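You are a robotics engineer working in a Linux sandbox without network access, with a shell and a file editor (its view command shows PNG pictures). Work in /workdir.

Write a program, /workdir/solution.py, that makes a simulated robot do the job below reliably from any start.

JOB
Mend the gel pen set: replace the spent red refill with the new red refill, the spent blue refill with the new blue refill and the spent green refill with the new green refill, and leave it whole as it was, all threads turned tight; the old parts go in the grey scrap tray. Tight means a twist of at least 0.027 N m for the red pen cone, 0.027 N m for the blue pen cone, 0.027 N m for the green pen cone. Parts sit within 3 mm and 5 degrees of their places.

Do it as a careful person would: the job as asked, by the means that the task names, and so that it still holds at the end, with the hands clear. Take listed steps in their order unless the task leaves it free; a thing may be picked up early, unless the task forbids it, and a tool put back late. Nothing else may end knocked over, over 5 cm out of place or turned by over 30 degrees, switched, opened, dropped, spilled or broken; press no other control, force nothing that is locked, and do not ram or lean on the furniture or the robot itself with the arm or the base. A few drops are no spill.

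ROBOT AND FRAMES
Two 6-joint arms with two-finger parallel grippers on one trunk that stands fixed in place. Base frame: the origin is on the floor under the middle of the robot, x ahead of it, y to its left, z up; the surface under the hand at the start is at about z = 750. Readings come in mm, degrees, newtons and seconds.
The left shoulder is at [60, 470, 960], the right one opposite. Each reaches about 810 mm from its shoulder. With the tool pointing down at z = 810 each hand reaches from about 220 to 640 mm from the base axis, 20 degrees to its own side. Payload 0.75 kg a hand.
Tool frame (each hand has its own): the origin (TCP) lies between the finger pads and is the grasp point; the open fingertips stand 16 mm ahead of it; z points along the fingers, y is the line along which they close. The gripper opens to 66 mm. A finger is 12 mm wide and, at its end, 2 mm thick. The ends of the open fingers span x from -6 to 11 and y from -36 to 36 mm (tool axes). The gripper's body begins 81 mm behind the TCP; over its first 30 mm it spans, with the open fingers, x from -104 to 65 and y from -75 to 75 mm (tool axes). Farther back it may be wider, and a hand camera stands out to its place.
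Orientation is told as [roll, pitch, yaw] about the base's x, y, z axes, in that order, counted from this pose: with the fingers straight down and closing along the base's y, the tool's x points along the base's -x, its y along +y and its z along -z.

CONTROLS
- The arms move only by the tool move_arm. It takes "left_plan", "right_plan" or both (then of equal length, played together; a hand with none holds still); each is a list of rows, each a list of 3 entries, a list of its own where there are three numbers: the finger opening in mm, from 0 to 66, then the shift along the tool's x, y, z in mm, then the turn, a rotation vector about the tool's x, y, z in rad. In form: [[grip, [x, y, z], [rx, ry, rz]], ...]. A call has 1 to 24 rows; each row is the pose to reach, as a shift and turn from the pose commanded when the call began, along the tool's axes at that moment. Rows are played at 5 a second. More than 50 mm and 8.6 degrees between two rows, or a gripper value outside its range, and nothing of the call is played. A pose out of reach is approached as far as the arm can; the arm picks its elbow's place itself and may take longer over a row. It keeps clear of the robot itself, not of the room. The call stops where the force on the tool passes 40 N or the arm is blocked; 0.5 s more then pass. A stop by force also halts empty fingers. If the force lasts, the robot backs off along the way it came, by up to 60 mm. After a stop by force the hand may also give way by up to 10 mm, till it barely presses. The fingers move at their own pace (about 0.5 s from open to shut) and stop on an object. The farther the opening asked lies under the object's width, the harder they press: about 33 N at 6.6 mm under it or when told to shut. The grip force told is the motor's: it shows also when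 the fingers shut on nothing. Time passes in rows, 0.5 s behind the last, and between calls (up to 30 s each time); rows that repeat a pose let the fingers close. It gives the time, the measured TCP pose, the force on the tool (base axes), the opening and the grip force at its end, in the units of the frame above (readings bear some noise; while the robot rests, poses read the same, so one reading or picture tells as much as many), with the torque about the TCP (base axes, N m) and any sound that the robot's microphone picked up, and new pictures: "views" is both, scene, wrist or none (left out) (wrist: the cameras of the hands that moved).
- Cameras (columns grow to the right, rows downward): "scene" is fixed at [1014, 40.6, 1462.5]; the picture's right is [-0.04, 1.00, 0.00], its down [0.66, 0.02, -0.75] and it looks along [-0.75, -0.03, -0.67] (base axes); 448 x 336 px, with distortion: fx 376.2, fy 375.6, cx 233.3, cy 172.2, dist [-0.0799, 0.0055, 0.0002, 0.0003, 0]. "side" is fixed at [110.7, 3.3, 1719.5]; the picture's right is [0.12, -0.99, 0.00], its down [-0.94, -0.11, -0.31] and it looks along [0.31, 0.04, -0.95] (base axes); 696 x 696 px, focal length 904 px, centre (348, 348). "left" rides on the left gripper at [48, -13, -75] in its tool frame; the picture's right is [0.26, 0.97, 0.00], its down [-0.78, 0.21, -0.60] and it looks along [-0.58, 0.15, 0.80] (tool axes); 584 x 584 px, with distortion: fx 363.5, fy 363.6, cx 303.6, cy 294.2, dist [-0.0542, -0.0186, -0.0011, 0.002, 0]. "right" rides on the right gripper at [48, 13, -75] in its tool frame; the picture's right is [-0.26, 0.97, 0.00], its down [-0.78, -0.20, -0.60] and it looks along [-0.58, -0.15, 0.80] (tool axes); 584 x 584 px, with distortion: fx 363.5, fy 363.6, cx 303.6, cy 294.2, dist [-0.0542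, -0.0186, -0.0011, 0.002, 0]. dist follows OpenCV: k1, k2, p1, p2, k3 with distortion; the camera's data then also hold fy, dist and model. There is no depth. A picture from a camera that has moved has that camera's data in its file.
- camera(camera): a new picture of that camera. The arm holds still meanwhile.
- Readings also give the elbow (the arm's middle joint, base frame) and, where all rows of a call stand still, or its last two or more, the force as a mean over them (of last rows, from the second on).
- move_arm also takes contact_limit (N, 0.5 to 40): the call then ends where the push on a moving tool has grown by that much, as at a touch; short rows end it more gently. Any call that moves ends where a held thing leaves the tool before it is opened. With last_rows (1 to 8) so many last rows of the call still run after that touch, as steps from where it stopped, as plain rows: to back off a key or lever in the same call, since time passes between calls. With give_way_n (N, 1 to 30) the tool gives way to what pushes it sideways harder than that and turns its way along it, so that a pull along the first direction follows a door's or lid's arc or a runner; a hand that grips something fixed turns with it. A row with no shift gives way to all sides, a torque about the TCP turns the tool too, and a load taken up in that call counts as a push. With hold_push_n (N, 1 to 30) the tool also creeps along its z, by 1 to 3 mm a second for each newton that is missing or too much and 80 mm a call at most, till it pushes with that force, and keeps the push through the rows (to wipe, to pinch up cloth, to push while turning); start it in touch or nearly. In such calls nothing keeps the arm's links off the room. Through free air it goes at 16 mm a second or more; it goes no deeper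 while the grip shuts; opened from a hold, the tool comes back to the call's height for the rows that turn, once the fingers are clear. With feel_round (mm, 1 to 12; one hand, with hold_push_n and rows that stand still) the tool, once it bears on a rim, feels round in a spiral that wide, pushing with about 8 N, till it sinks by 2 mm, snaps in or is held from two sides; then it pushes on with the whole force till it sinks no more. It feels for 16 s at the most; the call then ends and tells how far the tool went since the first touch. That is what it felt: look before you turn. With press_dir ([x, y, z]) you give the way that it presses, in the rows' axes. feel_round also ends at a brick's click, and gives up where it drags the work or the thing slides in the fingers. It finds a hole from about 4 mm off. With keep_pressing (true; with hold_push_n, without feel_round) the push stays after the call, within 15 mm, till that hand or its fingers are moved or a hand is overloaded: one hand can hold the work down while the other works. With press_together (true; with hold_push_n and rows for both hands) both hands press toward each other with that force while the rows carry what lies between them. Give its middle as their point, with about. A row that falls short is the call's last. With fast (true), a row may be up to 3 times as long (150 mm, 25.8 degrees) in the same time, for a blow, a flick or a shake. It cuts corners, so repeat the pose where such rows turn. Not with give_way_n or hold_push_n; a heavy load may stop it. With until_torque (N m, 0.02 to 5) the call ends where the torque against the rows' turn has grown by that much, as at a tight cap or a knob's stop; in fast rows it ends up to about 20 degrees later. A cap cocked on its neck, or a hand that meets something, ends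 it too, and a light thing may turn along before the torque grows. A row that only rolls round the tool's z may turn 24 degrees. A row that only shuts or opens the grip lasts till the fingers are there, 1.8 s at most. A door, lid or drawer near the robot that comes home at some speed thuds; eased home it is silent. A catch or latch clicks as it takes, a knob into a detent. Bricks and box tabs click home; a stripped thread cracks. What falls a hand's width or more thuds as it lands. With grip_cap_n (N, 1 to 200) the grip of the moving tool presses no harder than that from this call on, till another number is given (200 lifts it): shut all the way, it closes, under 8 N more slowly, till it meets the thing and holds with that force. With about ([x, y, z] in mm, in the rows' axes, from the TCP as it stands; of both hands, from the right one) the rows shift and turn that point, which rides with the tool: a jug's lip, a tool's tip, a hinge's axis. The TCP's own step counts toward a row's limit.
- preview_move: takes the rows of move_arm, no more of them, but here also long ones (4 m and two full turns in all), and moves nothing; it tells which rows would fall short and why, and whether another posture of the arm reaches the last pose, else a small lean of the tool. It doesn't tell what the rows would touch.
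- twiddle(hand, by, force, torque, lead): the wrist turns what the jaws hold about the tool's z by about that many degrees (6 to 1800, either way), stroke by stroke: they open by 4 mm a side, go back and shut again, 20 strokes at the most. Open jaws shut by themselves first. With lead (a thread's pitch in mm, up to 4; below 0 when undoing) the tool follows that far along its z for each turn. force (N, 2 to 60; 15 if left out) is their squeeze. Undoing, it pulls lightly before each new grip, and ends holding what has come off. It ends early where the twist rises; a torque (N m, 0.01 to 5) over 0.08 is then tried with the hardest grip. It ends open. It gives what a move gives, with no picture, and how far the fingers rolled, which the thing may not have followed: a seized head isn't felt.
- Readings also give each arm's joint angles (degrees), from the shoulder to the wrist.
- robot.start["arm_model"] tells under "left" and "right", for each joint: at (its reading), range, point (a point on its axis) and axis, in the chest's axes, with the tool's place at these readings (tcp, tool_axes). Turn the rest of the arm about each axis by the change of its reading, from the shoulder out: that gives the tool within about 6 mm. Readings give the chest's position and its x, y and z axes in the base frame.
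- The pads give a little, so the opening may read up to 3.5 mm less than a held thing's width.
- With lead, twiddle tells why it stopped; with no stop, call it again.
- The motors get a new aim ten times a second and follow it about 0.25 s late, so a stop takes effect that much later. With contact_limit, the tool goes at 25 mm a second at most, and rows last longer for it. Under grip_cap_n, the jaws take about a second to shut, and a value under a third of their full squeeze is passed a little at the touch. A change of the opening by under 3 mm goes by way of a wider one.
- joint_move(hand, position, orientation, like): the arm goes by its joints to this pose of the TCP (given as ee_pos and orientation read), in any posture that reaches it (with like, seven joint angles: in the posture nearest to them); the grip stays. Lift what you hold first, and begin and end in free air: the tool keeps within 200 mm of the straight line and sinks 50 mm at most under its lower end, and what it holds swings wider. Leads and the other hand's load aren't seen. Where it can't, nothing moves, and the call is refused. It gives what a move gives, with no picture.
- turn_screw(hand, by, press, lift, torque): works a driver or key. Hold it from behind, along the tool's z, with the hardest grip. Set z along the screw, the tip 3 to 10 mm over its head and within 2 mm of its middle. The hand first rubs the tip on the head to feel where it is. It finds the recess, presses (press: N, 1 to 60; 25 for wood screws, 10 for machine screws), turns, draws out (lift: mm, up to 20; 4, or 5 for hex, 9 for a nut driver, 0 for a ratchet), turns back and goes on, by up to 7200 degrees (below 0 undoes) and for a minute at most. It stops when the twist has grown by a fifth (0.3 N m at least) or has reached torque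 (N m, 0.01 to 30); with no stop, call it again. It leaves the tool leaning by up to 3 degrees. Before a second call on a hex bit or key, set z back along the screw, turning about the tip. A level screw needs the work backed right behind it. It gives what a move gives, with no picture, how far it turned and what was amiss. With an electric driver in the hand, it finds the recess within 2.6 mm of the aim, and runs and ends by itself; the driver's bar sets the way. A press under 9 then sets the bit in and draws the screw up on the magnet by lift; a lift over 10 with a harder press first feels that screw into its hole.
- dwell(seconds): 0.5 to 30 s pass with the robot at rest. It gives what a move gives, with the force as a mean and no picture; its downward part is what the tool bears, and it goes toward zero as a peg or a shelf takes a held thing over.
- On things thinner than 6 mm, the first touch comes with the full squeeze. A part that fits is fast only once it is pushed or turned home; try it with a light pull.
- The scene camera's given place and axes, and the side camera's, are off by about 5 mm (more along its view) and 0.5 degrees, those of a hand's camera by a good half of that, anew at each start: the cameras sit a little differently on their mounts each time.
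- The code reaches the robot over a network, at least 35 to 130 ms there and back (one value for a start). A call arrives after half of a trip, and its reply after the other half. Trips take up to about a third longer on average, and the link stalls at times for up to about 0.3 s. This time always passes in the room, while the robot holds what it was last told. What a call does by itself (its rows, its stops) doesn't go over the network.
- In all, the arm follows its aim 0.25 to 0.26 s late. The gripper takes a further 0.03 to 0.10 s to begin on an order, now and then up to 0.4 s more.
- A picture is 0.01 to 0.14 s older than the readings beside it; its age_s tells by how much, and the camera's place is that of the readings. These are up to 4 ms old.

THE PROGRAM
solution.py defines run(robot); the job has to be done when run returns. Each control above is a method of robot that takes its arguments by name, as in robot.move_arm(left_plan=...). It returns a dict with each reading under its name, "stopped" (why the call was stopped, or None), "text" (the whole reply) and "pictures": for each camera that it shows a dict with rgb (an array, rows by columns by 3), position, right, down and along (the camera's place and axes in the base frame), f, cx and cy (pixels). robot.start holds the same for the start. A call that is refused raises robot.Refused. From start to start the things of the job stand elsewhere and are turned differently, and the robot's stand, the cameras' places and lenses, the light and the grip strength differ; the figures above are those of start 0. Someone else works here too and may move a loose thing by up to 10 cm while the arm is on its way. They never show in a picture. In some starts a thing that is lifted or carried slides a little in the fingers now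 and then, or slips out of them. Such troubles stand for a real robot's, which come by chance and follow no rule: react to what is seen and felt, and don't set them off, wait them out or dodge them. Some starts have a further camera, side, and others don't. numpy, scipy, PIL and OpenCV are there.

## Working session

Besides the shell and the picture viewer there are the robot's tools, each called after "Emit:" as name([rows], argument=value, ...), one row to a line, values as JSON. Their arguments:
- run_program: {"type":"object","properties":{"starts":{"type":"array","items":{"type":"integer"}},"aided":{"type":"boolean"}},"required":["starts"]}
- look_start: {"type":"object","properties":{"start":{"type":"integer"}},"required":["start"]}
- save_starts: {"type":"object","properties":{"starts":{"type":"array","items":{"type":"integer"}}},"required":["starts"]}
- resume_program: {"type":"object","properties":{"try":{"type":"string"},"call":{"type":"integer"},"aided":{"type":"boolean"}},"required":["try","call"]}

Start 0 reads:
t: 0.0
left_ee_pos: [365.7, 202.5, 1036.2]
left_orientation: [0.6, 0.6, -0.1]
left_force: [0.2, 0.3, -0.6]
left_ft_torque: [0.02, 0.01, -0.03]
left_width: 65.8
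left_grip_force: 0.0
left_joint angles: [41.2, 9.7, 0.0, 82.1, 0.0, 89.0, 41.1]
left_elbow: [141.5, 398.0, 1246.5]
right_ee_pos: [327.9, -129.5, 1035.4]
right_orientation: [-0.7, 0.6, 0.2]
right_force: [-0.1, -0.2, 0.5]
right_ft_torque: [0.01, -0.05, -0.01]
right_width: 66.1
right_grip_force: 0.0
right_joint angles: [51.8, 15.3, 0.0, 74.5, 0.0, 91.2, 51.5]
right_elbow: [144.7, -360.7, 1232.4]
chest position: [0.1, -0.1, 960.0]
chest axes: [[1.0, 0.0, 0.0], [0.0, 1.0, 0.0], [0.0, 0.0, 1.0]]
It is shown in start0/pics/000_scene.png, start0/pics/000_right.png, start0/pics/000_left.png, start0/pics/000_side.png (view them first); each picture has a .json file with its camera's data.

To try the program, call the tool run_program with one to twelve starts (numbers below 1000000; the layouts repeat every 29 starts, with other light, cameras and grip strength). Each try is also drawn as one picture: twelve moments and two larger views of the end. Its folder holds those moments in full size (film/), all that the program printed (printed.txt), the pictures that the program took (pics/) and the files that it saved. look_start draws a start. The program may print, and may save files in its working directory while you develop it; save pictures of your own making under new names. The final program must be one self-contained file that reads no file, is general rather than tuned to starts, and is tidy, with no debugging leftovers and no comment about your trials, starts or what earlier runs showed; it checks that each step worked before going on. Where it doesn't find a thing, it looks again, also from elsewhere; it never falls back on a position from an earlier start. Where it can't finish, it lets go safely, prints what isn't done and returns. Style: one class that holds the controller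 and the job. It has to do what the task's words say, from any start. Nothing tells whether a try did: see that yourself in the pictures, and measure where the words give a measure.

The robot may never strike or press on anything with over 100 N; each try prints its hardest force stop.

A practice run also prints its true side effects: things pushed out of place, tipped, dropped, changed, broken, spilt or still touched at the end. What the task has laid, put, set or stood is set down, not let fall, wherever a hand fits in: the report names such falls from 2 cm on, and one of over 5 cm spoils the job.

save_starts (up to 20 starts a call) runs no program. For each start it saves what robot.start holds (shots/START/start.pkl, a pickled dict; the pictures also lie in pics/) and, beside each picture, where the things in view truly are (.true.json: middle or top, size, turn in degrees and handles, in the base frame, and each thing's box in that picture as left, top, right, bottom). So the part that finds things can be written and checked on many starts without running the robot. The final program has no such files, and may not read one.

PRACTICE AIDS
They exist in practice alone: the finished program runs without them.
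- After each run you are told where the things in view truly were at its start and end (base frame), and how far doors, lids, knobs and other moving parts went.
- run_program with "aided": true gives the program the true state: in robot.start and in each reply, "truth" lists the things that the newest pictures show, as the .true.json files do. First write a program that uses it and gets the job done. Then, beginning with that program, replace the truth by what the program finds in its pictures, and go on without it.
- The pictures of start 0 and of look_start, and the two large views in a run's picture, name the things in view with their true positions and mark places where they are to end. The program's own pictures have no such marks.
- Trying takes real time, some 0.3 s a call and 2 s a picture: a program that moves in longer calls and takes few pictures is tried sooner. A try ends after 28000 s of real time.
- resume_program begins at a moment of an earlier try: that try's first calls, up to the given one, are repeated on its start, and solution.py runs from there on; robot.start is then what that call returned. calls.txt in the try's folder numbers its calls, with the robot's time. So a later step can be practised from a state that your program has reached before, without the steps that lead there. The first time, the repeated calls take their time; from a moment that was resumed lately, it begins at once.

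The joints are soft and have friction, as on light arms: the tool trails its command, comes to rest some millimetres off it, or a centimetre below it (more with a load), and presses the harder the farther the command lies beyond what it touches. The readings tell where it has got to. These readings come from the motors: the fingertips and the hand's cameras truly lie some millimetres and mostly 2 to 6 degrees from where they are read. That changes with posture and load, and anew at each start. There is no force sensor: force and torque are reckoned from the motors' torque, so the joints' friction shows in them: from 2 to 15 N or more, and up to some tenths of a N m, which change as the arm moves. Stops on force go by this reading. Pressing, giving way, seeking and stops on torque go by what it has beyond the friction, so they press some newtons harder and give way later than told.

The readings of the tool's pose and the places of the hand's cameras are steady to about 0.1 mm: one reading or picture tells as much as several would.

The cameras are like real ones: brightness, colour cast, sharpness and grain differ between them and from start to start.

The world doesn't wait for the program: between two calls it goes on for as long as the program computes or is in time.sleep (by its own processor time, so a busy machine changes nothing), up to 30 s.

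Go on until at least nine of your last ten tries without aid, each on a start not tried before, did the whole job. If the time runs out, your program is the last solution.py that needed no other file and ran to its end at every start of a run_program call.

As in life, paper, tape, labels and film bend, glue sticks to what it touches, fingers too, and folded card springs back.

```bash
cd /workdir; ls -laR . | head -50; cat start0/pics/*.json; nproc; free -g; python3 -c "import numpy, scipy, cv2, sys; print(sys.version, numpy.__version__, scipy.__version__, cv2.__version__)"; pip list 2>/dev/null | head -60
```

```text
.:
total 16
drwxr-xr-x  4 agent agent 4096 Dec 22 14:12 .
drwxr-xr-x 22 root  root  4096 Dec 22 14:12 ..
drwxr-xr-x  2 agent agent 4096 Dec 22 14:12 pics
drwxr-xr-x  3 agent agent 4096 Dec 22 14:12 start0

./pics:
total 8
drwxr-xr-x 2 agent agent 4096 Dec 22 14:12 .
drwxr-xr-x 4 agent agent 4096 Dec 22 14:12 ..

./start0:
total 12
drwxr-xr-x 3 agent agent 4096 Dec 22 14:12 .
drwxr-xr-x 4 agent agent 4096 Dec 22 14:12 ..
drwxr-xr-x 2 agent agent 4096 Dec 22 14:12 pics

./start0/pics:
total 1548
drwxr-xr-x 2 agent agent   4096 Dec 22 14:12 .
drwxr-xr-x 3 agent agent   4096 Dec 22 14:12 ..
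-rw-r--r-- 1 agent agent    275 Jan  1  1970 000_left.json
-rw-r--r-- 1 agent agent 388005 Jan  1  1970 000_left.png
-rw-r--r-- 1 agent agent    278 Jan  1  1970 000_right.json
-rw-r--r-- 1 agent agent 381622 Jan  1  1970 000_right.png
-rw-r--r-- 1 agent agent    274 Jan  1  1970 000_scene.json
-rw-r--r-- 1 agent agent 198193 Jan  1  1970 000_scene.png
-rw-r--r-- 1 agent agent    192 Jan  1  1970 000_side.json
-rw-r--r-- 1 agent agent 584274 Jan  1  1970 000_side.png
{"position": [318.1, 189.1, 1111.0], "right": [-0.2532, 0.9673, 0.0121], "down": [0.7814, 0.1971, 0.5921], "along": [0.5704, 0.1593, -0.8058], "f": 363.5, "cx": 303.6, "cy": 294.2, "fy": 363.6, "dist": [-0.0542, -0.0186, -0.0011, 0.002, 0], "model": "radial", "age_s": 0.037}{"position": [280.7, -117.0, 1110.2], "right": [0.2529, 0.9673, -0.0143], "down": [0.7813, -0.1956, 0.5927], "along": [0.5706, -0.1611, -0.8053], "f": 363.5, "cx": 303.6, "cy": 294.2, "fy": 363.6, "dist": [-0.0542, -0.0186, -0.0011, 0.002, 0], "model": "radial", "age_s": 0.021}{"position": [1014.0, 40.6, 1462.5], "right": [-0.0356, 0.9994, 0.0], "down": [0.6648, 0.0237, -0.7466], "along": [-0.7462, -0.0266, -0.6652], "f": 376.2, "cx": 233.3, "cy": 172.2, "fy": 375.6, "dist": [-0.0799, 0.0055, 0.0002, 0.0003, 0], "model": "radial", "age_s": 0.091}{"position": [110.7, 3.3, 1719.5], "right": [0.117, -0.9931, 0.0], "down": [-0.9444, -0.1113, -0.3093], "along": [0.3072, 0.0362, -0.951], "f": 904.5, "cx": 348.0, "cy": 348.0, "age_s": 0.073}2
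               total        used        free      shared  buff/cache   available
Mem:               3           0           3           0           0           3
Swap:              0           0           0
3.13.15 (main, Aug  5 2026, 12:25:43) [GCC 15.3.0] 2.3.5 1.16.1 4.12.0
```

View /workdir/start0/pics/000_scene.png

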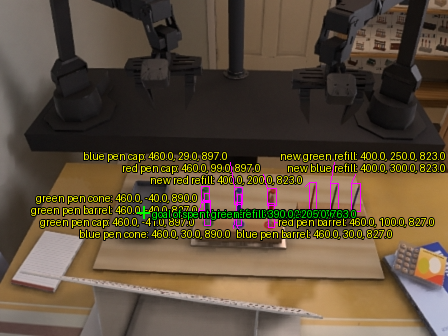

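View /workdir/start0/pics/000_right.png

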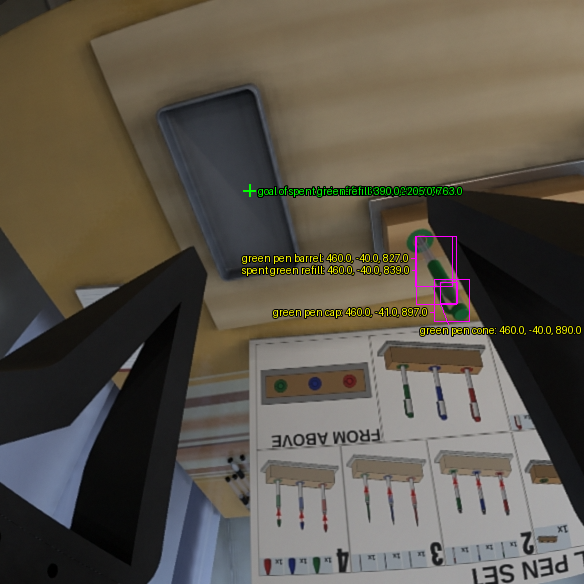

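View /workdir/start0/pics/000_left.png

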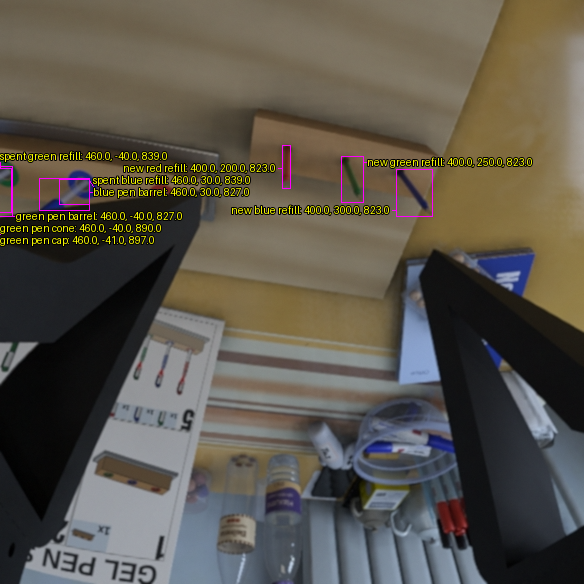

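View /workdir/start0/pics/000_side.png

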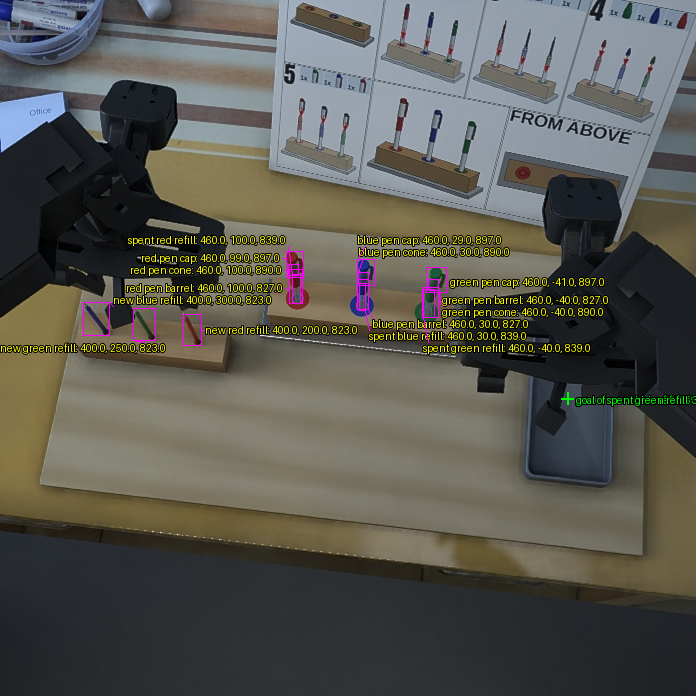

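Emit:
save_starts(starts=[0,1,2,3,4,5,6,7,8,9,10,11,12,13,14,15,16,17,18,19])

```text
shots/0: start.pkl, pics/000_scene.true.json, pics/000_right.true.json, pics/000_left.true.json, pics/000_side.true.json
shots/1: start.pkl, pics/000_scene.true.json, pics/000_right.true.json, pics/000_left.true.json, pics/000_side.true.json
shots/2: start.pkl, pics/000_scene.true.json, pics/000_right.true.json, pics/000_left.true.json, pics/000_side.true.json
shots/3: start.pkl, pics/000_scene.true.json, pics/000_right.true.json, pics/000_left.true.json, pics/000_side.true.json
shots/4: start.pkl, pics/000_scene.true.json, pics/000_right.true.json, pics/000_left.true.json, pics/000_side.true.json
shots/5: start.pkl, pics/000_scene.true.json, pics/000_right.true.json, pics/000_left.true.json, pics/000_side.true.json
shots/6: start.pkl, pics/000_scene.true.json, pics/000_right.true.json, pics/000_left.true.json, pics/000_side.true.json
shots/7: start.pkl, pics/000_scene.true.json, pics/000_right.true.json, pics/000_left.true.json, pics/000_side.true.json
shots/8: start.pkl, pics/000_scene.true.json, pics/000_right.true.json, pics/000_left.true.json, pics/000_side.true.json
shots/9: start.pkl, pics/000_scene.true.json, pics/000_right.true.json, pics/000_left.true.json, pics/000_side.true.json
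shots/10: start.pkl, pics/000_scene.true.json, pics/000_right.true.json, pics/000_left.true.json, pics/000_side.true.json
shots/11: start.pkl, pics/000_scene.true.json, pics/000_right.true.json, pics/000_left.true.json, pics/000_side.true.json
shots/12: start.pkl, pics/000_scene.true.json, pics/000_right.true.json, pics/000_left.true.json, pics/000_side.true.json
shots/13: start.pkl, pics/000_scene.true.json, pics/000_right.true.json, pics/000_left.true.json, pics/000_side.true.json
shots/14: start.pkl, pics/000_scene.true.json, pics/000_right.true.json, pics/000_left.true.json, pics/000_side.true.json
shots/15: start.pkl, pics/000_scene.true.json, pics/000_right.true.json, pics/000_left.true.json, pics/000_side.true.json
shots/16: start.pkl, pics/000_scene.true.json, pics/000_right.true.json, pics/000_left.true.json, pics/000_side.true.json
shots/17: start.pkl, pics/000_scene.true.json, pics/000_right.true.json, pics/000_left.true.json, pics/000_side.true.json
shots/18: start.pkl, pics/000_scene.true.json, pics/000_right.true.json, pics/000_left.true.json, pics/000_side.true.json
shots/19: start.pkl, pics/000_scene.true.json, pics/000_right.true.json, pics/000_left.true.json, pics/000_side.true.json
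```

Emit:
save_starts(starts=[20,21,22,23,24,25,26,27,28])

```text
shots/20: start.pkl, pics/000_scene.true.json, pics/000_right.true.json, pics/000_left.true.json, pics/000_side.true.json
shots/21: start.pkl, pics/000_scene.true.json, pics/000_right.true.json, pics/000_left.true.json, pics/000_side.true.json
shots/22: start.pkl, pics/000_scene.true.json, pics/000_right.true.json, pics/000_left.true.json, pics/000_side.true.json
shots/23: start.pkl, pics/000_scene.true.json, pics/000_right.true.json, pics/000_left.true.json, pics/000_side.true.json
shots/24: start.pkl, pics/000_scene.true.json, pics/000_right.true.json, pics/000_left.true.json, pics/000_side.true.json
shots/25: start.pkl, pics/000_scene.true.json, pics/000_right.true.json, pics/000_left.true.json, pics/000_side.true.json
shots/26: start.pkl, pics/000_scene.true.json, pics/000_right.true.json, pics/000_left.true.json, pics/000_side.true.json
shots/27: start.pkl, pics/000_scene.true.json, pics/000_right.true.json, pics/000_left.true.json, pics/000_side.true.json
shots/28: start.pkl, pics/000_scene.true.json, pics/000_right.true.json, pics/000_left.true.json, pics/000_side.true.json
```

```bash
cd /workdir; ls -R shots/0; for c in scene side right left; do echo $c; cat shots/0/pics/000_$c.true.json; echo; done; python3 -c "
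import pickle
d=pickle.load(open('shots/0/start.pkl','rb'))
for k,v in d.items():
    if k=='pictures':
        for c,p in v.items(): print(c,{a:(b if a!='rgb' else b.shape) for a,b in p.items()})
    else: print(k,repr(v))
"
```

```text
shots/0:
pics
start.pkl

shots/0/pics:
000_left.json
000_left.png
000_left.true.json
000_right.json
000_right.png
000_right.true.json
000_scene.json
000_scene.png
000_scene.true.json
000_side.json
000_side.png
000_side.true.json
scene
{"time_s": 0.0, "things": [{"name": "red pen barrel", "centre": [460.0, 100.0, 827.0], "size": [11.0, 11.0, 121.0], "yaw": -90.0, "tilt": 0, "foot_top_z": [767.0, 888.0], "box": [268, 203, 274, 227]}, {"name": "new red refill", "centre": [400.0, 200.0, 823.0], "size": [5.0, 5.0, 128.0], "yaw": -90.0, "tilt": 0, "foot_top_z": [759.0, 887.0], "box": [309, 182, 316, 209]}, {"name": "blue pen barrel", "centre": [460.0, 30.0, 827.0], "size": [11.0, 11.0, 121.0], "yaw": -90.0, "tilt": 0, "foot_top_z": [767.0, 888.0], "box": [236, 202, 241, 225]}, {"name": "new blue refill", "centre": [400.0, 300.0, 823.0], "size": [5.0, 5.0, 128.0], "yaw": -90.0, "tilt": 0, "foot_top_z": [759.0, 887.0], "box": [351, 183, 360, 211]}, {"name": "green pen barrel", "centre": [460.0, -40.0, 827.0], "size": [11.0, 11.0, 121.0], "yaw": -90.0, "tilt": 0, "foot_top_z": [767.0, 888.0], "box": [204, 200, 210, 225]}, {"name": "new green refill", "centre": [400.0, 250.0, 823.0], "size": [5.0, 5.0, 128.0], "yaw": -90.0, "tilt": 0, "foot_top_z": [759.0, 887.0], "box": [330, 183, 338, 210]}, {"name": "red pen cone", "centre": [460.0, 100.0, 890.0], "size": [10.0, 10.0, 19.0], "yaw": -90.0, "tilt": 0, "foot_top_z": [880.0, 899.0]}, {"name": "red pen cap", "centre": [460.0, 99.0, 897.0], "size": [15.0, 12.0, 37.0], "yaw": -90.0, "tilt": 0, "foot_top_z":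 [878.0, 915.0], "box": [267, 188, 276, 205]}, {"name": "blue pen cone", "centre": [460.0, 30.0, 890.0], "size": [10.0, 10.0, 19.0], "yaw": -90.0, "tilt": 0, "foot_top_z": [880.0, 899.0], "box": [237, 194, 241, 202]}, {"name": "blue pen cap", "centre": [460.0, 29.0, 897.0], "size": [15.0, 12.0, 37.0], "yaw": -90.0, "tilt": 0, "foot_top_z": [878.0, 915.0], "box": [234, 187, 242, 204]}, {"name": "green pen cone", "centre": [460.0, -40.0, 890.0], "size": [10.0, 10.0, 19.0], "yaw": -90.0, "tilt": 0, "foot_top_z": [880.0, 899.0], "box": [204, 193, 209, 201]}, {"name": "green pen cap", "centre": [460.0, -41.0, 897.0], "size": [15.0, 12.0, 37.0], "yaw": -90.0, "tilt": 0, "foot_top_z": [878.0, 915.0], "box": [201, 186, 209, 202]}, {"name": "spent red refill", "centre": [460.0, 100.0, 839.0], "size": [5.0, 5.0, 128.0], "yaw": -90.0, "tilt": 0, "foot_top_z": [775.0, 903.0]}, {"name": "spent blue refill", "centre": [460.0, 30.0, 839.0], "size": [5.0, 5.0, 128.0], "yaw": -90.0, "tilt": 0, "foot_top_z": [775.0, 903.0]}, {"name": "spent green refill", "centre": [460.0, -40.0, 839.0], "size": [5.0, 5.0, 128.0], "yaw": -90.0, "tilt": 0, "foot_top_z": [775.0, 903.0]}, {"name": "grey scrap tray", "top": [390.0, -205.0, 763.0], "size": [84.0, 174.0], "yaw": -90.0}]}
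side
{"time_s": 0.0, "things": [{"name": "red pen barrel", "centre": [460.0, 100.0, 827.0], "size": [11.0, 11.0, 121.0], "yaw": -90.0, "tilt": 0, "foot_top_z": [767.0, 888.0], "box": [289, 269, 302, 303]}, {"name": "new red refill", "centre": [400.0, 200.0, 823.0], "size": [5.0, 5.0, 128.0], "yaw": -90.0, "tilt": 0, "foot_top_z": [759.0, 887.0], "box": [183, 314, 201, 345]}, {"name": "blue pen barrel", "centre": [460.0, 30.0, 827.0], "size": [11.0, 11.0, 121.0], "yaw": -90.0, "tilt": 0, "foot_top_z": [767.0, 888.0], "box": [357, 279, 368, 309]}, {"name": "new blue refill", "centre": [400.0, 300.0, 823.0], "size": [5.0, 5.0, 128.0], "yaw": -90.0, "tilt": 0, "foot_top_z": [759.0, 887.0], "box": [83, 302, 109, 335]}, {"name": "green pen barrel", "centre": [460.0, -40.0, 827.0], "size": [11.0, 11.0, 121.0], "yaw": -90.0, "tilt": 0, "foot_top_z": [767.0, 888.0], "box": [422, 287, 438, 317]}, {"name": "new green refill", "centre": [400.0, 250.0, 823.0], "size": [5.0, 5.0, 128.0], "yaw": -90.0, "tilt": 0, "foot_top_z": [759.0, 887.0], "box": [133, 308, 155, 340]}, {"name": "red pen cone", "centre": [460.0, 100.0, 890.0], "size": [10.0, 10.0, 19.0], "yaw": -90.0, "tilt": 0, "foot_top_z": [880.0, 899.0], "box": [288, 264, 298, 275]}, {"name": "red pen cap", "centre": [460.0, 99.0, 897.0], "size": [15.0, 12.0, 37.0], "yaw": -90.0, "tilt": 0, "foot_top_z": [878.0, 915.0], "box": [286, 251, 303, 277]}, {"name": "blue pen cone", "centre": [460.0, 30.0, 890.0], "size": [10.0, 10.0, 19.0], "yaw": -90.0, "tilt": 0, "foot_top_z": [880.0, 899.0], "box": [358, 272, 368, 283]}, {"name": "blue pen cap", "centre": [460.0, 29.0, 897.0], "size": [15.0, 12.0, 37.0], "yaw": -90.0, "tilt": 0, "foot_top_z": [878.0, 915.0], "box": [357, 259, 374, 285]}, {"name": "green pen cone", "centre": [460.0, -40.0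, 890.0], "size": [10.0, 10.0, 19.0], "yaw": -90.0, "tilt": 0, "foot_top_z": [880.0, 899.0], "box": [428, 279, 438, 290]}, {"name": "green pen cap", "centre": [460.0, -41.0, 897.0], "size": [15.0, 12.0, 37.0], "yaw": -90.0, "tilt": 0, "foot_top_z": [878.0, 915.0], "box": [426, 267, 446, 292]}, {"name": "spent red refill", "centre": [460.0, 100.0, 839.0], "size": [5.0, 5.0, 128.0], "yaw": -90.0, "tilt": 0, "foot_top_z": [775.0, 903.0], "box": [292, 274, 300, 303]}, {"name": "spent blue refill", "centre": [460.0, 30.0, 839.0], "size": [5.0, 5.0, 128.0], "yaw": -90.0, "tilt": 0, "foot_top_z": [775.0, 903.0], "box": [359, 283, 365, 310]}, {"name": "spent green refill", "centre": [460.0, -40.0, 839.0], "size": [5.0, 5.0, 128.0], "yaw": -90.0, "tilt": 0, "foot_top_z": [775.0, 903.0], "box": [423, 289, 434, 317]}, {"name": "grey scrap tray", "top": [390.0, -205.0, 763.0], "size": [84.0, 174.0], "yaw": -90.0}]}
right
{"time_s": 0.0, "things": [{"name": "red pen barrel", "centre": [460.0, 100.0, 827.0], "size": [11.0, 11.0, 121.0], "yaw": -90.0, "tilt": 0, "foot_top_z": [767.0, 888.0]}, {"name": "new red refill", "centre": [400.0, 200.0, 823.0], "size": [5.0, 5.0, 128.0], "yaw": -90.0, "tilt": 0, "foot_top_z": [759.0, 887.0]}, {"name": "blue pen barrel", "centre": [460.0, 30.0, 827.0], "size": [11.0, 11.0, 121.0], "yaw": -90.0, "tilt": 0, "foot_top_z": [767.0, 888.0]}, {"name": "new blue refill", "centre": [400.0, 300.0, 823.0], "size": [5.0, 5.0, 128.0], "yaw": -90.0, "tilt": 0, "foot_top_z": [759.0, 887.0]}, {"name": "green pen barrel", "centre": [460.0, -40.0, 827.0], "size": [11.0, 11.0, 121.0], "yaw": -90.0, "tilt": 0, "foot_top_z": [767.0, 888.0], "box": [415, 236, 452, 286]}, {"name": "new green refill", "centre": [400.0, 250.0, 823.0], "size": [5.0, 5.0, 128.0], "yaw": -90.0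, "tilt": 0, "foot_top_z": [759.0, 887.0]}, {"name": "red pen cone", "centre": [460.0, 100.0, 890.0], "size": [10.0, 10.0, 19.0], "yaw": -90.0, "tilt": 0, "foot_top_z": [880.0, 899.0]}, {"name": "red pen cap", "centre": [460.0, 99.0, 897.0], "size": [15.0, 12.0, 37.0], "yaw": -90.0, "tilt": 0, "foot_top_z": [878.0, 915.0]}, {"name": "blue pen cone", "centre": [460.0, 30.0, 890.0], "size": [10.0, 10.0, 19.0], "yaw": -90.0, "tilt": 0, "foot_top_z": [880.0, 899.0]}, {"name": "blue pen cap", "centre": [460.0, 29.0, 897.0], "size": [15.0, 12.0, 37.0], "yaw": -90.0, "tilt": 0, "foot_top_z": [878.0, 915.0]}, {"name": "green pen cone", "centre": [460.0, -40.0, 890.0], "size": [10.0, 10.0, 19.0], "yaw": -90.0, "tilt": 0, "foot_top_z": [880.0, 899.0], "box": [440, 282, 457, 303]}, {"name": "green pen cap", "centre": [460.0, -41.0, 897.0], "size": [15.0, 12.0, 37.0], "yaw": -90.0, "tilt": 0, "foot_top_z": [878.0, 915.0], "box": [434, 279, 469, 321]}, {"name": "spent red refill", "centre": [460.0, 100.0, 839.0], "size": [5.0, 5.0, 128.0], "yaw": -90.0, "tilt": 0, "foot_top_z": [775.0, 903.0]}, {"name": "spent blue refill", "centre": [460.0, 30.0, 839.0], "size": [5.0, 5.0, 128.0], "yaw": -90.0, "tilt": 0, "foot_top_z": [775.0, 903.0]}, {"name": "spent green refill", "centre": [460.0, -40.0, 839.0], "size": [5.0, 5.0, 128.0], "yaw": -90.0, "tilt": 0, "foot_top_z": [775.0, 903.0], "box": [416, 236, 456, 304]}, {"name": "grey scrap tray", "top": [390.0, -205.0, 763.0], "size": [84.0, 174.0], "yaw": -90.0}]}
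left
{"time_s": 0.0, "things": [{"name": "red pen barrel", "centre": [460.0, 100.0, 827.0], "size": [11.0, 11.0, 121.0], "yaw": -90.0, "tilt": 0, "foot_top_z": [767.0, 888.0]}, {"name": "new red refill", "centre": [400.0, 200.0, 823.0], "size": [5.0, 5.0, 128.0], "yaw": -90.0, "tilt": 0, "foot_top_z": [759.0, 887.0], "box": [282, 145, 290, 188]}, {"name": "blue pen barrel", "centre": [460.0, 30.0, 827.0], "size": [11.0, 11.0, 121.0], "yaw": -90.0, "tilt": 0, "foot_top_z": [767.0, 888.0], "box": [39, 178, 89, 210]}, {"name": "new blue refill", "centre": [400.0, 300.0, 823.0], "size": [5.0, 5.0, 128.0], "yaw": -90.0, "tilt": 0, "foot_top_z": [759.0, 887.0], "box": [396, 169, 432, 216]}, {"name": "green pen barrel", "centre": [460.0, -40.0, 827.0], "size": [11.0, 11.0, 121.0], "yaw": -90.0, "tilt": 0, "foot_top_z": [767.0, 888.0], "box": [-59, 166, 12, 216]}, {"name": "new green refill", "centre": [400.0, 250.0, 823.0], "size": [5.0, 5.0, 128.0], "yaw": -90.0, "tilt": 0, "foot_top_z": [759.0, 887.0], "box": [341, 156, 363, 202]}, {"name": "red pen cone", "centre": [460.0, 100.0, 890.0], "size": [10.0, 10.0, 19.0], "yaw": -90.0, "tilt": 0, "foot_top_z": [880.0, 899.0]}, {"name": "red pen cap", "centre": [460.0, 99.0, 897.0], "size": [15.0, 12.0, 37.0], "yaw": -90.0, "tilt": 0, "foot_top_z": [878.0, 915.0]}, {"name": "blue pen cone", "centre": [460.0, 30.0, 890.0], "size": [10.0, 10.0, 19.0], "yaw": -90.0, "tilt": 0, "foot_top_z": [880.0, 899.0]}, {"name": "blue pen cap", "centre": [460.0, 29.0, 897.0], "size": [15.0, 12.0, 37.0], "yaw": -90.0, "tilt": 0, "foot_top_z": [878.0, 915.0]}, {"name": "green pen cone", "centre": [460.0, -40.0, 890.0], "size": [10.0, 10.0, 19.0], "yaw": -90.0, "tilt": 0, "foot_top_z": [880.0, 899.0], "box": [-64, 204, -48, 224]}, {"name": "green pen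 cap", "centre": [460.0, -41.0, 897.0], "size": [15.0, 12.0, 37.0], "yaw": -90.0, "tilt": 0, "foot_top_z": [878.0, 915.0], "box": [-64, 201, -45, 226]}, {"name": "spent red refill", "centre": [460.0, 100.0, 839.0], "size": [5.0, 5.0, 128.0], "yaw": -90.0, "tilt": 0, "foot_top_z": [775.0, 903.0]}, {"name": "spent blue refill", "centre": [460.0, 30.0, 839.0], "size": [5.0, 5.0, 128.0], "yaw": -90.0, "tilt": 0, "foot_top_z": [775.0, 903.0], "box": [59, 179, 89, 204]}, {"name": "spent green refill", "centre": [460.0, -40.0, 839.0], "size": [5.0, 5.0, 128.0], "yaw": -90.0, "tilt": 0, "foot_top_z": [775.0, 903.0], "box": [-54, 168, 11, 212]}, {"name": "grey scrap tray", "top": [390.0, -205.0, 763.0], "size": [84.0, 174.0], "yaw": -90.0}]}
stopped None
text 't: 0.0\nleft_ee_pos: [365.7, 202.5, 1036.2]\nleft_orientation: [0.6, 0.6, -0.1]\nleft_force: [0.2, 0.3, -0.6]\nleft_ft_torque: [0.02, 0.01, -0.03]\nleft_width: 65.8\nleft_grip_force: 0.0\nleft_joint angles: [41.2, 9.7, 0.0, 82.1, 0.0, 89.0, 41.1]\nleft_elbow: [141.5, 398.0, 1246.5]\nright_ee_pos: [327.9, -129.5, 1035.4]\nright_orientation: [-0.7, 0.6, 0.2]\nright_force: [-0.1, -0.2, 0.5]\nright_ft_torque: [0.01, -0.05, -0.01]\nright_width: 66.1\nright_grip_force: 0.0\nright_joint angles: [51.8, 15.3, 0.0, 74.5, 0.0, 91.2, 51.5]\nright_elbow: [144.7, -360.7, 1232.4]\nchest position: [0.1, -0.1, 960.0]\nchest axes: [[1.0, 0.0, 0.0], [0.0, 1.0, 0.0], [0.0, 0.0, 1.0]]'
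t 0.0
left_ee_pos [365.7, 202.5, 1036.2]
left_orientation [0.6, 0.6, -0.1]
left_force [0.2, 0.3, -0.6]
left_ft_torque [0.02, 0.01, -0.03]
left_width 65.8
left_grip_force 0.0
left_joint angles [41.2, 9.7, 0.0, 82.1, 0.0, 89.0, 41.1]
left_elbow [141.5, 398.0, 1246.5]
right_ee_pos [327.9, -129.5, 1035.4]
right_orientation [-0.7, 0.6, 0.2]
right_force [-0.1, -0.2, 0.5]
right_ft_torque [0.01, -0.05, -0.01]
right_width 66.1
right_grip_force 0.0
right_joint angles [51.8, 15.3, 0.0, 74.5, 0.0, 91.2, 51.5]
right_elbow [144.7, -360.7, 1232.4]
chest position [0.1, -0.1, 960.0]
chest axes [[1.0, 0.0, 0.0], [0.0, 1.0, 0.0], [0.0, 0.0, 1.0]]
scene {'position': array([1014. ,   40.6, 1462.5]), 'right': array([-0.0356,  0.9994,  0.    ]), 'down': array([ 0.6648,  0.0237, -0.7466]), 'along': array([-0.7462, -0.0266, -0.6652]), 'f': 376.2, 'cx': 233.3, 'cy': 172.2, 'fy': 375.6, 'dist': array([-0.0799,  0.0055,  0.0002,  0.0003,  0.    ]), 'model': 'radial', 'age_s': 0.091, 'rgb': (336, 448, 3)}
right {'position': array([ 280.7, -117. , 1110.2]), 'right': array([ 0.2529,  0.9673, -0.0143]), 'down': array([ 0.7813, -0.1956,  0.5927]), 'along': array([ 0.5706, -0.1611, -0.8053]), 'f': 363.5, 'cx': 303.6, 'cy': 294.2, 'fy': 363.6, 'dist': array([-0.0542, -0.0186, -0.0011,  0.002 ,  0.    ]), 'model': 'radial', 'age_s': 0.021, 'rgb': (584, 584, 3)}
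left {'position': array([ 318.1,  189.1, 1111. ]), 'right': array([-0.2532,  0.9673,  0.0121]), 'down': array([0.7814, 0.1971, 0.5921]), 'along': array([ 0.5704,  0.1593, -0.8058]), 'f': 363.5, 'cx': 303.6, 'cy': 294.2, 'fy': 363.6, 'dist': array([-0.0542, -0.0186, -0.0011,  0.002 ,  0.    ]), 'model': 'radial', 'age_s': 0.037, 'rgb': (584, 584, 3)}
side {'position': array([ 110.7,    3.3, 1719.5]), 'right': array([ 0.117 , -0.9931,  0.    ]), 'down': array([-0.9444, -0.1113, -0.3093]), 'along': array([ 0.3072,  0.0362, -0.951 ]), 'f': 904.5, 'cx': 348.0, 'cy': 348.0, 'age_s': 0.073, 'rgb': (696, 696, 3)}
arm_model {'left': {'at': [41.24, 9.72, 0.0, 82.13, -0.03, 89.0, 41.09], 'range': [[-175.0, 175.0], [-104.0, 70.0], [0.0, 0.0], [2.0, 178.0], [-175.0, 175.0], [-105.0, 126.0], [-175.0, 175.0]], 'point': [[60.0, 470.0, -48.0], [60.0, 470.0, 0.0], [60.0, 470.0, 0.0], [142.2, 397.9, 285.6], [292.5, 266.1, 279.2], [367.7, 200.2, 276.0], [366.5, 201.3, 171.3]], 'axis': [[0.0, 0.0, -1.0], [0.6593, 0.7519, 0.0], [0.0, 0.0, 0.0], [0.6593, 0.7519, 0.0], [-0.7515, 0.6589, 0.0322], [0.6593, 0.7519, 0.0004], [0.0108, -0.01, 0.9999]], 'slides': [False, False, False, False, False, False, False], 'tcp': [365.6, 202.3, 76.3], 'tool_axes': [[-0.9999, 0.0019, 0.01], [0.002, 0.9999, 0.01], [-0.01, 0.01, -0.9999]]}, 'right': {'at': [51.8, 15.29, 0.0, 74.46, 0.02, 91.2, 51.52], 'range': [[-175.0, 175.0], [-104.0, 70.0], [0.0, 0.0], [2.0, 178.0], [-175.0, 175.0], [-105.0, 126.0], [-175.0, 175.0]], 'point': [[60.0, -470.0, -48.1], [60.0, -470.0, 0.0], [60.0, -470.0, 0.0], [144.4, -362.7, 273.7], [268.1, -205.5, 274.6], [329.9, -126.9, 275.0], [328.8, -128.3, 170.3]], 'axis': [[0.0, 0.0, 1.0], [-0.7859, 0.6184, 0.0], [0.0, 0.0, 0.0], [-0.7859, 0.6184, 0.0], [0.6184, 0.7859, 0.0045], [-0.7859,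 0.6184, 0.0003], [-0.0104, -0.0127, -0.9999]], 'slides': [False, False, False, False, False, False, False], 'tcp': [327.9, -129.5, 75.3], 'tool_axes': [[-0.9999, -0.0041, 0.0097], [-0.0042, 0.9999, -0.0127], [-0.0096, -0.0127, -0.9999]]}}
```

```bash
cd /workdir; cat > tab.py <<'E'
import json,pickle,glob,os
for s in range(29):
    d=pickle.load(open(f'shots/{s}/start.pkl','rb'))
    t={x['name']:x for x in json.load(open(f'shots/{s}/pics/000_scene.true.json'))['things']}
    print(s,list(d['pictures'].keys()), d['left_ee_pos'],d['right_ee_pos'])
    print('   ',' '.join(f"{c[0]}:{t[c+' pen barrel']['centre']}" for c in('red','blue','green')),t['red pen barrel']['yaw'],t['red pen barrel']['size'],t['red pen barrel']['foot_top_z'], 'cap',t['red pen cap']['size'],[t[c+' pen cap']['yaw'] for c in('red','blue','green')], t['red pen cone']['size'])
    print('   ',' '.join(f"{c[0]}:{t['new '+c+' refill']['centre']}" for c in('red','blue','green')),t['new red refill']['size'],t['grey scrap tray'], [k for k in t if not any(c in k for c in('red','blue','green','grey'))])
E
python3 tab.py
python3 -c "
from PIL import Image
import pickle
W=Image.new('RGB',(448*4,336*4))
for s in range(16):
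    d=pickle.load(open(f'shots/{s}/start.pkl','rb'))
    W.paste(Image.fromarray(d['pictures']['scene']['rgb']),(448*(s%4),336*(s//4)))
W.save('m_scene.png')
"
```

```text
0 ['scene', 'right', 'left', 'side'] [365.7, 202.5, 1036.2] [327.9, -129.5, 1035.4]
    r:[460.0, 100.0, 827.0] b:[460.0, 30.0, 827.0] g:[460.0, -40.0, 827.0] -90.0 [11.0, 11.0, 121.0] [767.0, 888.0] cap [15.0, 12.0, 37.0] [-90.0, -90.0, -90.0] [10.0, 10.0, 19.0]
    r:[400.0, 200.0, 823.0] b:[400.0, 300.0, 823.0] g:[400.0, 250.0, 823.0] [5.0, 5.0, 128.0] {'name': 'grey scrap tray', 'top': [390.0, -205.0, 763.0], 'size': [84.0, 174.0], 'yaw': -90.0} []
1 ['scene', 'right', 'left', 'side'] [336.4, 106.1, 1035.2] [316.8, -155.0, 1060.6]
    r:[460.0, 0.0, 827.0] b:[460.0, -70.0, 827.0] g:[460.0, -140.0, 827.0] -90.0 [11.0, 11.0, 121.0] [767.0, 888.0] cap [15.0, 12.0, 37.0] [-90.0, -90.0, -90.0] [10.0, 10.0, 19.0]
    r:[400.0, 100.0, 823.0] b:[400.0, 200.0, 823.0] g:[400.0, 150.0, 823.0] [5.0, 5.0, 128.0] {'name': 'grey scrap tray', 'top': [390.0, -305.0, 763.0], 'size': [84.0, 174.0], 'yaw': -90.0} ['gel pen work board']
2 ['scene', 'right', 'left', 'side'] [289.6, 202.7, 1111.7] [278.2, -76.2, 1061.8]
    r:[460.0, 150.0, 827.0] b:[460.0, 80.0, 827.0] g:[460.0, 10.0, 827.0] -90.0 [11.0, 11.0, 121.0] [767.0, 888.0] cap [15.0, 12.0, 37.0] [-90.0, -90.0, -90.0] [10.0, 10.0, 19.0]
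    r:[400.0, 250.0, 823.0] b:[400.0, 350.0, 823.0] g:[400.0, 300.0, 823.0] [5.0, 5.0, 128.0] {'name': 'grey scrap tray', 'top': [390.0, -155.0, 763.0], 'size': [84.0, 174.0], 'yaw': -90.0} []
3 ['scene', 'right', 'left', 'side'] [317.4, 155.6, 1036.1] [345.4, -69.6, 1034.3]
    r:[460.0, 100.0, 827.0] b:[460.0, 30.0, 827.0] g:[460.0, -40.0, 827.0] -90.0 [11.0, 11.0, 121.0] [767.0, 888.0] cap [15.0, 12.0, 37.0] [-90.0, -90.0, -90.0] [10.0, 10.0, 19.0]
    r:[400.0, 200.0, 823.0] b:[400.0, 300.0, 823.0] g:[400.0, 250.0, 823.0] [5.0, 5.0, 128.0] {'name': 'grey scrap tray', 'top': [390.0, -205.0, 763.0], 'size': [84.0, 174.0], 'yaw': -90.0} ['pen stand']
4 ['scene', 'right', 'left', 'side'] [297.3, 191.5, 1135.2] [346.0, -69.2, 1034.2]
    r:[460.0, 150.0, 827.0] b:[460.0, 80.0, 827.0] g:[460.0, 10.0, 827.0] -90.0 [11.0, 11.0, 121.0] [767.0, 888.0] cap [15.0, 12.0, 37.0] [-90.0, -90.0, -90.0] [10.0, 10.0, 19.0]
    r:[400.0, 250.0, 823.0] b:[400.0, 350.0, 823.0] g:[400.0, 300.0, 823.0] [5.0, 5.0, 128.0] {'name': 'grey scrap tray', 'top': [390.0, -155.0, 763.0], 'size': [84.0, 174.0], 'yaw': -90.0} []
5 ['scene', 'right', 'left', 'side'] [294.2, 197.0, 1128.7] [269.7, -101.9, 1085.0]
    r:[460.0, 100.0, 827.0] b:[460.0, 30.0, 827.0] g:[460.0, -40.0, 827.0] -90.0 [11.0, 11.0, 121.0] [767.0, 888.0] cap [15.0, 12.0, 37.0] [-90.0, -90.0, -90.0] [10.0, 10.0, 19.0]
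    r:[400.0, 200.0, 823.0] b:[400.0, 300.0, 823.0] g:[400.0, 250.0, 823.0] [5.0, 5.0, 128.0] {'name': 'grey scrap tray', 'top': [390.0, -205.0, 763.0], 'size': [84.0, 174.0], 'yaw': -90.0} []
6 ['scene', 'right', 'left', 'side'] [321.8, 143.6, 1035.4] [274.2, -89.8, 1102.5]
    r:[460.0, 100.0, 827.0] b:[460.0, 30.0, 827.0] g:[460.0, -40.0, 827.0] -90.0 [11.0, 11.0, 121.0] [767.0, 888.0] cap [15.0, 12.0, 37.0] [-90.0, -90.0, -90.0] [10.0, 10.0, 19.0]
    r:[400.0, 200.0, 823.0] b:[400.0, 300.0, 823.0] g:[400.0, 250.0, 823.0] [5.0, 5.0, 128.0] {'name': 'grey scrap tray', 'top': [390.0, -205.0, 763.0], 'size': [84.0, 174.0], 'yaw': -90.0} []
7 ['scene', 'right', 'left', 'side'] [319.8, 150.1, 1035.9] [277.6, -79.4, 1100.4]
    r:[460.0, 100.0, 827.0] b:[460.0, 30.0, 827.0] g:[460.0, -40.0, 827.0] -90.0 [11.0, 11.0, 121.0] [767.0, 888.0] cap [15.0, 12.0, 37.0] [-90.0, -90.0, -90.0] [10.0, 10.0, 19.0]
    r:[400.0, 200.0, 823.0] b:[400.0, 300.0, 823.0] g:[400.0, 250.0, 823.0] [5.0, 5.0, 128.0] {'name': 'grey scrap tray', 'top': [390.0, -205.0, 763.0], 'size': [84.0, 174.0], 'yaw': -90.0} ['gel pen work board', 'pen stand']
8 ['scene', 'right', 'left', 'side'] [317.6, 154.1, 1035.7] [330.9, -119.6, 1035.5]
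    r:[460.0, 100.0, 827.0] b:[460.0, 30.0, 827.0] g:[460.0, -40.0, 827.0] -90.0 [11.0, 11.0, 121.0] [767.0, 888.0] cap [15.0, 12.0, 37.0] [-90.0, -90.0, -90.0] [10.0, 10.0, 19.0]
    r:[400.0, 200.0, 823.0] b:[400.0, 300.0, 823.0] g:[400.0, 250.0, 823.0] [5.0, 5.0, 128.0] {'name': 'grey scrap tray', 'top': [390.0, -205.0, 763.0], 'size': [84.0, 174.0], 'yaw': -90.0} []
9 ['scene', 'right', 'left', 'side'] [338.9, 98.1, 1035.2] [361.0, -209.5, 1036.4]Traceback (most recent call last):
  File "/workdir/tab.py", line 6, in <module>
    print('   ',' '.join(f"{c[0]}:{t[c+' pen barrel']['centre']}" for c in('red','blue','green')),t['red pen barrel']['yaw'],t['red pen barrel']['size'],t['red pen barrel']['foot_top_z'], 'cap',t['red pen cap']['size'],[t[c+' pen cap']['yaw'] for c in('red','blue','green')], t['red pen cone']['size'])
                                                                                                                                                                                                                                                                                    ~^^^^^^^^^^^^^^^^
KeyError: 'red pen cone'
```

View /workdir/m_scene.png

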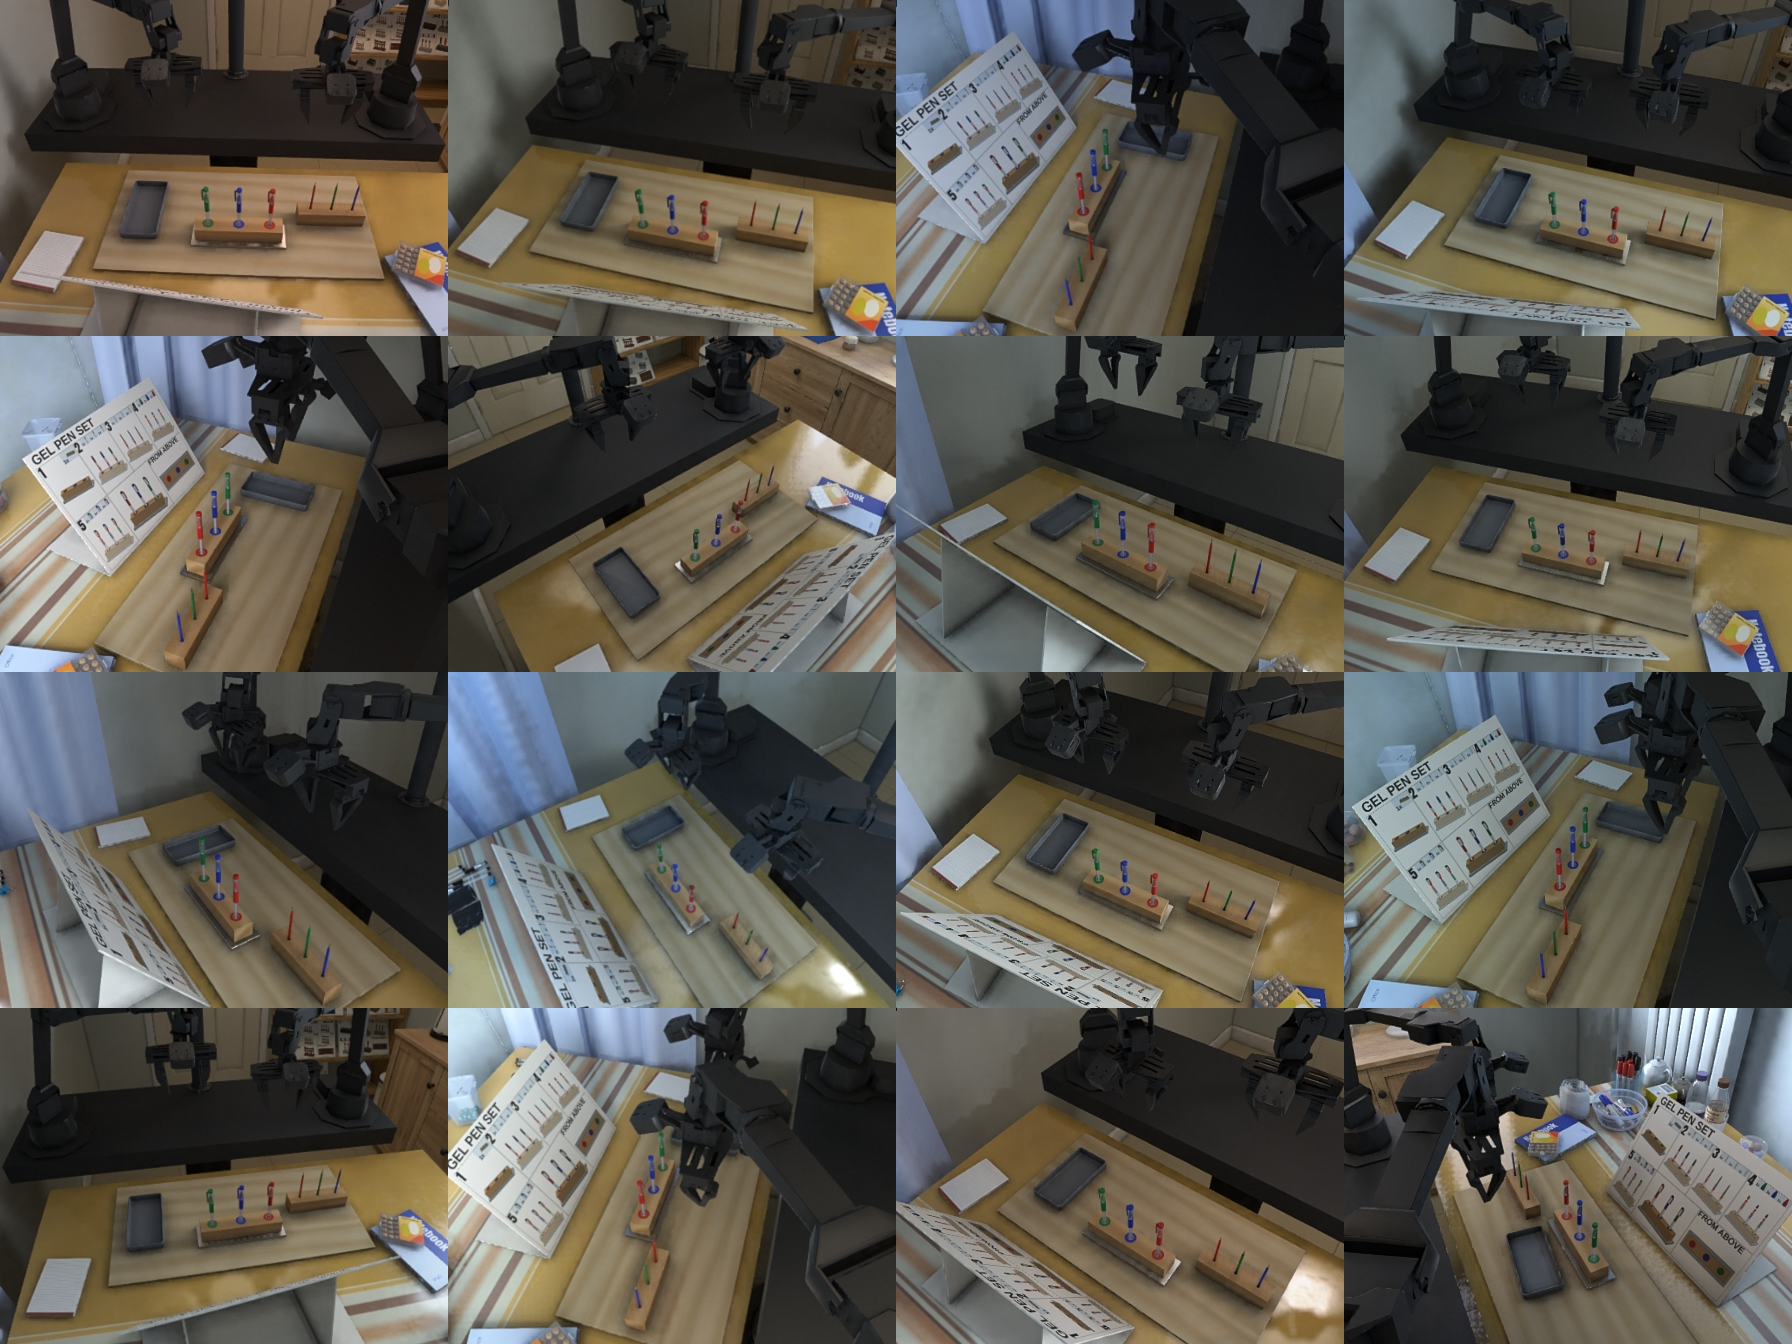

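```bash
cd /workdir; cat > tab.py <<'E'
import json,pickle,glob,os
for s in range(29):
    d=pickle.load(open(f'shots/{s}/start.pkl','rb'))
    t={}
    for f in glob.glob(f'shots/{s}/pics/*.true.json'):
        t.update({x['name']:x for x in json.load(open(f))['things']})
    print(s,len(d['pictures']), ' '.join(f"{c[0]}:{t[c+' pen barrel']['centre']}" for c in('red','blue','green')),t['red pen barrel']['yaw'],
    ' '.join(f"{c[0]}:{t['new '+c+' refill']['centre'][:2]}" for c in('red','blue','green')),t['grey scrap tray']['top'],t['grey scrap tray']['yaw'])
    for k in t:
        if not any(c in k for c in('red','blue','green','grey')) and s<12: print('     ',t[k])
E
python3 tab.py
python3 -c "
from PIL import Image
import pickle
W=Image.new('RGB',(696*3,696*2))
i=0
for s in range(29):
    d=pickle.load(open(f'shots/{s}/start.pkl','rb'))
    if 'side' in d['pictures'] and i<6:
        W.paste(Image.fromarray(d['pictures']['side']['rgb']),(696*(i%3),696*(i//3))); i+=1
W.save('m_side.png')
"
```

```text
0 4 r:[460.0, 100.0, 827.0] b:[460.0, 30.0, 827.0] g:[460.0, -40.0, 827.0] -90.0 r:[400.0, 200.0] b:[400.0, 300.0] g:[400.0, 250.0] [390.0, -205.0, 763.0] -90.0
1 4 r:[460.0, 0.0, 827.0] b:[460.0, -70.0, 827.0] g:[460.0, -140.0, 827.0] -90.0 r:[400.0, 100.0] b:[400.0, 200.0] g:[400.0, 150.0] [390.0, -305.0, 763.0] -90.0
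      {'name': 'gel pen work board', 'centre': [400.0, -70.0, 774.0], 'size': [640.0, 330.0, 49.0], 'yaw': -90.0, 'tilt': 0, 'foot_top_z': [750.0, 799.0], 'box': [-65, -64, 522, 314]}
2 4 r:[460.0, 150.0, 827.0] b:[460.0, 80.0, 827.0] g:[460.0, 10.0, 827.0] -90.0 r:[400.0, 250.0] b:[400.0, 350.0] g:[400.0, 300.0] [390.0, -155.0, 763.0] -90.0
3 4 r:[460.0, 100.0, 827.0] b:[460.0, 30.0, 827.0] g:[460.0, -40.0, 827.0] -90.0 r:[400.0, 200.0] b:[400.0, 300.0] g:[400.0, 250.0] [390.0, -205.0, 763.0] -90.0
      {'name': 'pen stand', 'centre': [460.0, 30.0, 781.0], 'size': [220.0, 70.0, 45.0], 'yaw': -90.0, 'tilt': 0, 'foot_top_z': [759.0, 804.0], 'box': [22, 167, 255, 280]}
4 4 r:[460.0, 150.0, 827.0] b:[460.0, 80.0, 827.0] g:[460.0, 10.0, 827.0] -90.0 r:[400.0, 250.0] b:[400.0, 350.0] g:[400.0, 300.0] [390.0, -155.0, 763.0] -90.0
5 4 r:[460.0, 100.0, 827.0] b:[460.0, 30.0, 827.0] g:[460.0, -40.0, 827.0] -90.0 r:[400.0, 200.0] b:[400.0, 300.0] g:[400.0, 250.0] [390.0, -205.0, 763.0] -90.0
6 4 r:[460.0, 100.0, 827.0] b:[460.0, 30.0, 827.0] g:[460.0, -40.0, 827.0] -90.0 r:[400.0, 200.0] b:[400.0, 300.0] g:[400.0, 250.0] [390.0, -205.0, 763.0] -90.0
7 4 r:[460.0, 100.0, 827.0] b:[460.0, 30.0, 827.0] g:[460.0, -40.0, 827.0] -90.0 r:[400.0, 200.0] b:[400.0, 300.0] g:[400.0, 250.0] [390.0, -205.0, 763.0] -90.0
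      {'name': 'gel pen work board', 'centre': [400.0, 30.0, 774.0], 'size': [640.0, 330.0, 49.0], 'yaw': -90.0, 'tilt': 0, 'foot_top_z': [750.0, 799.0], 'box': [-65, -58, 552, 341]}
      {'name': 'pen stand', 'centre': [460.0, 30.0, 781.0], 'size': [220.0, 70.0, 45.0], 'yaw': -90.0, 'tilt': 0, 'foot_top_z': [759.0, 804.0], 'box': [33, 164, 266, 281]}
8 4 r:[460.0, 100.0, 827.0] b:[460.0, 30.0, 827.0] g:[460.0, -40.0, 827.0] -90.0 r:[400.0, 200.0] b:[400.0, 300.0] g:[400.0, 250.0] [390.0, -205.0, 763.0] -90.0Traceback (most recent call last):
  File "/workdir/tab.py", line 8, in <module>
    ' '.join(f"{c[0]}:{t['new '+c+' refill']['centre'][:2]}" for c in('red','blue','green')),t['grey scrap tray']['top'],t['grey scrap tray']['yaw'])
                                                                                             ~~~~~~~~~~~~~~~~~~~~^^^^^^^
KeyError: 'top'
```

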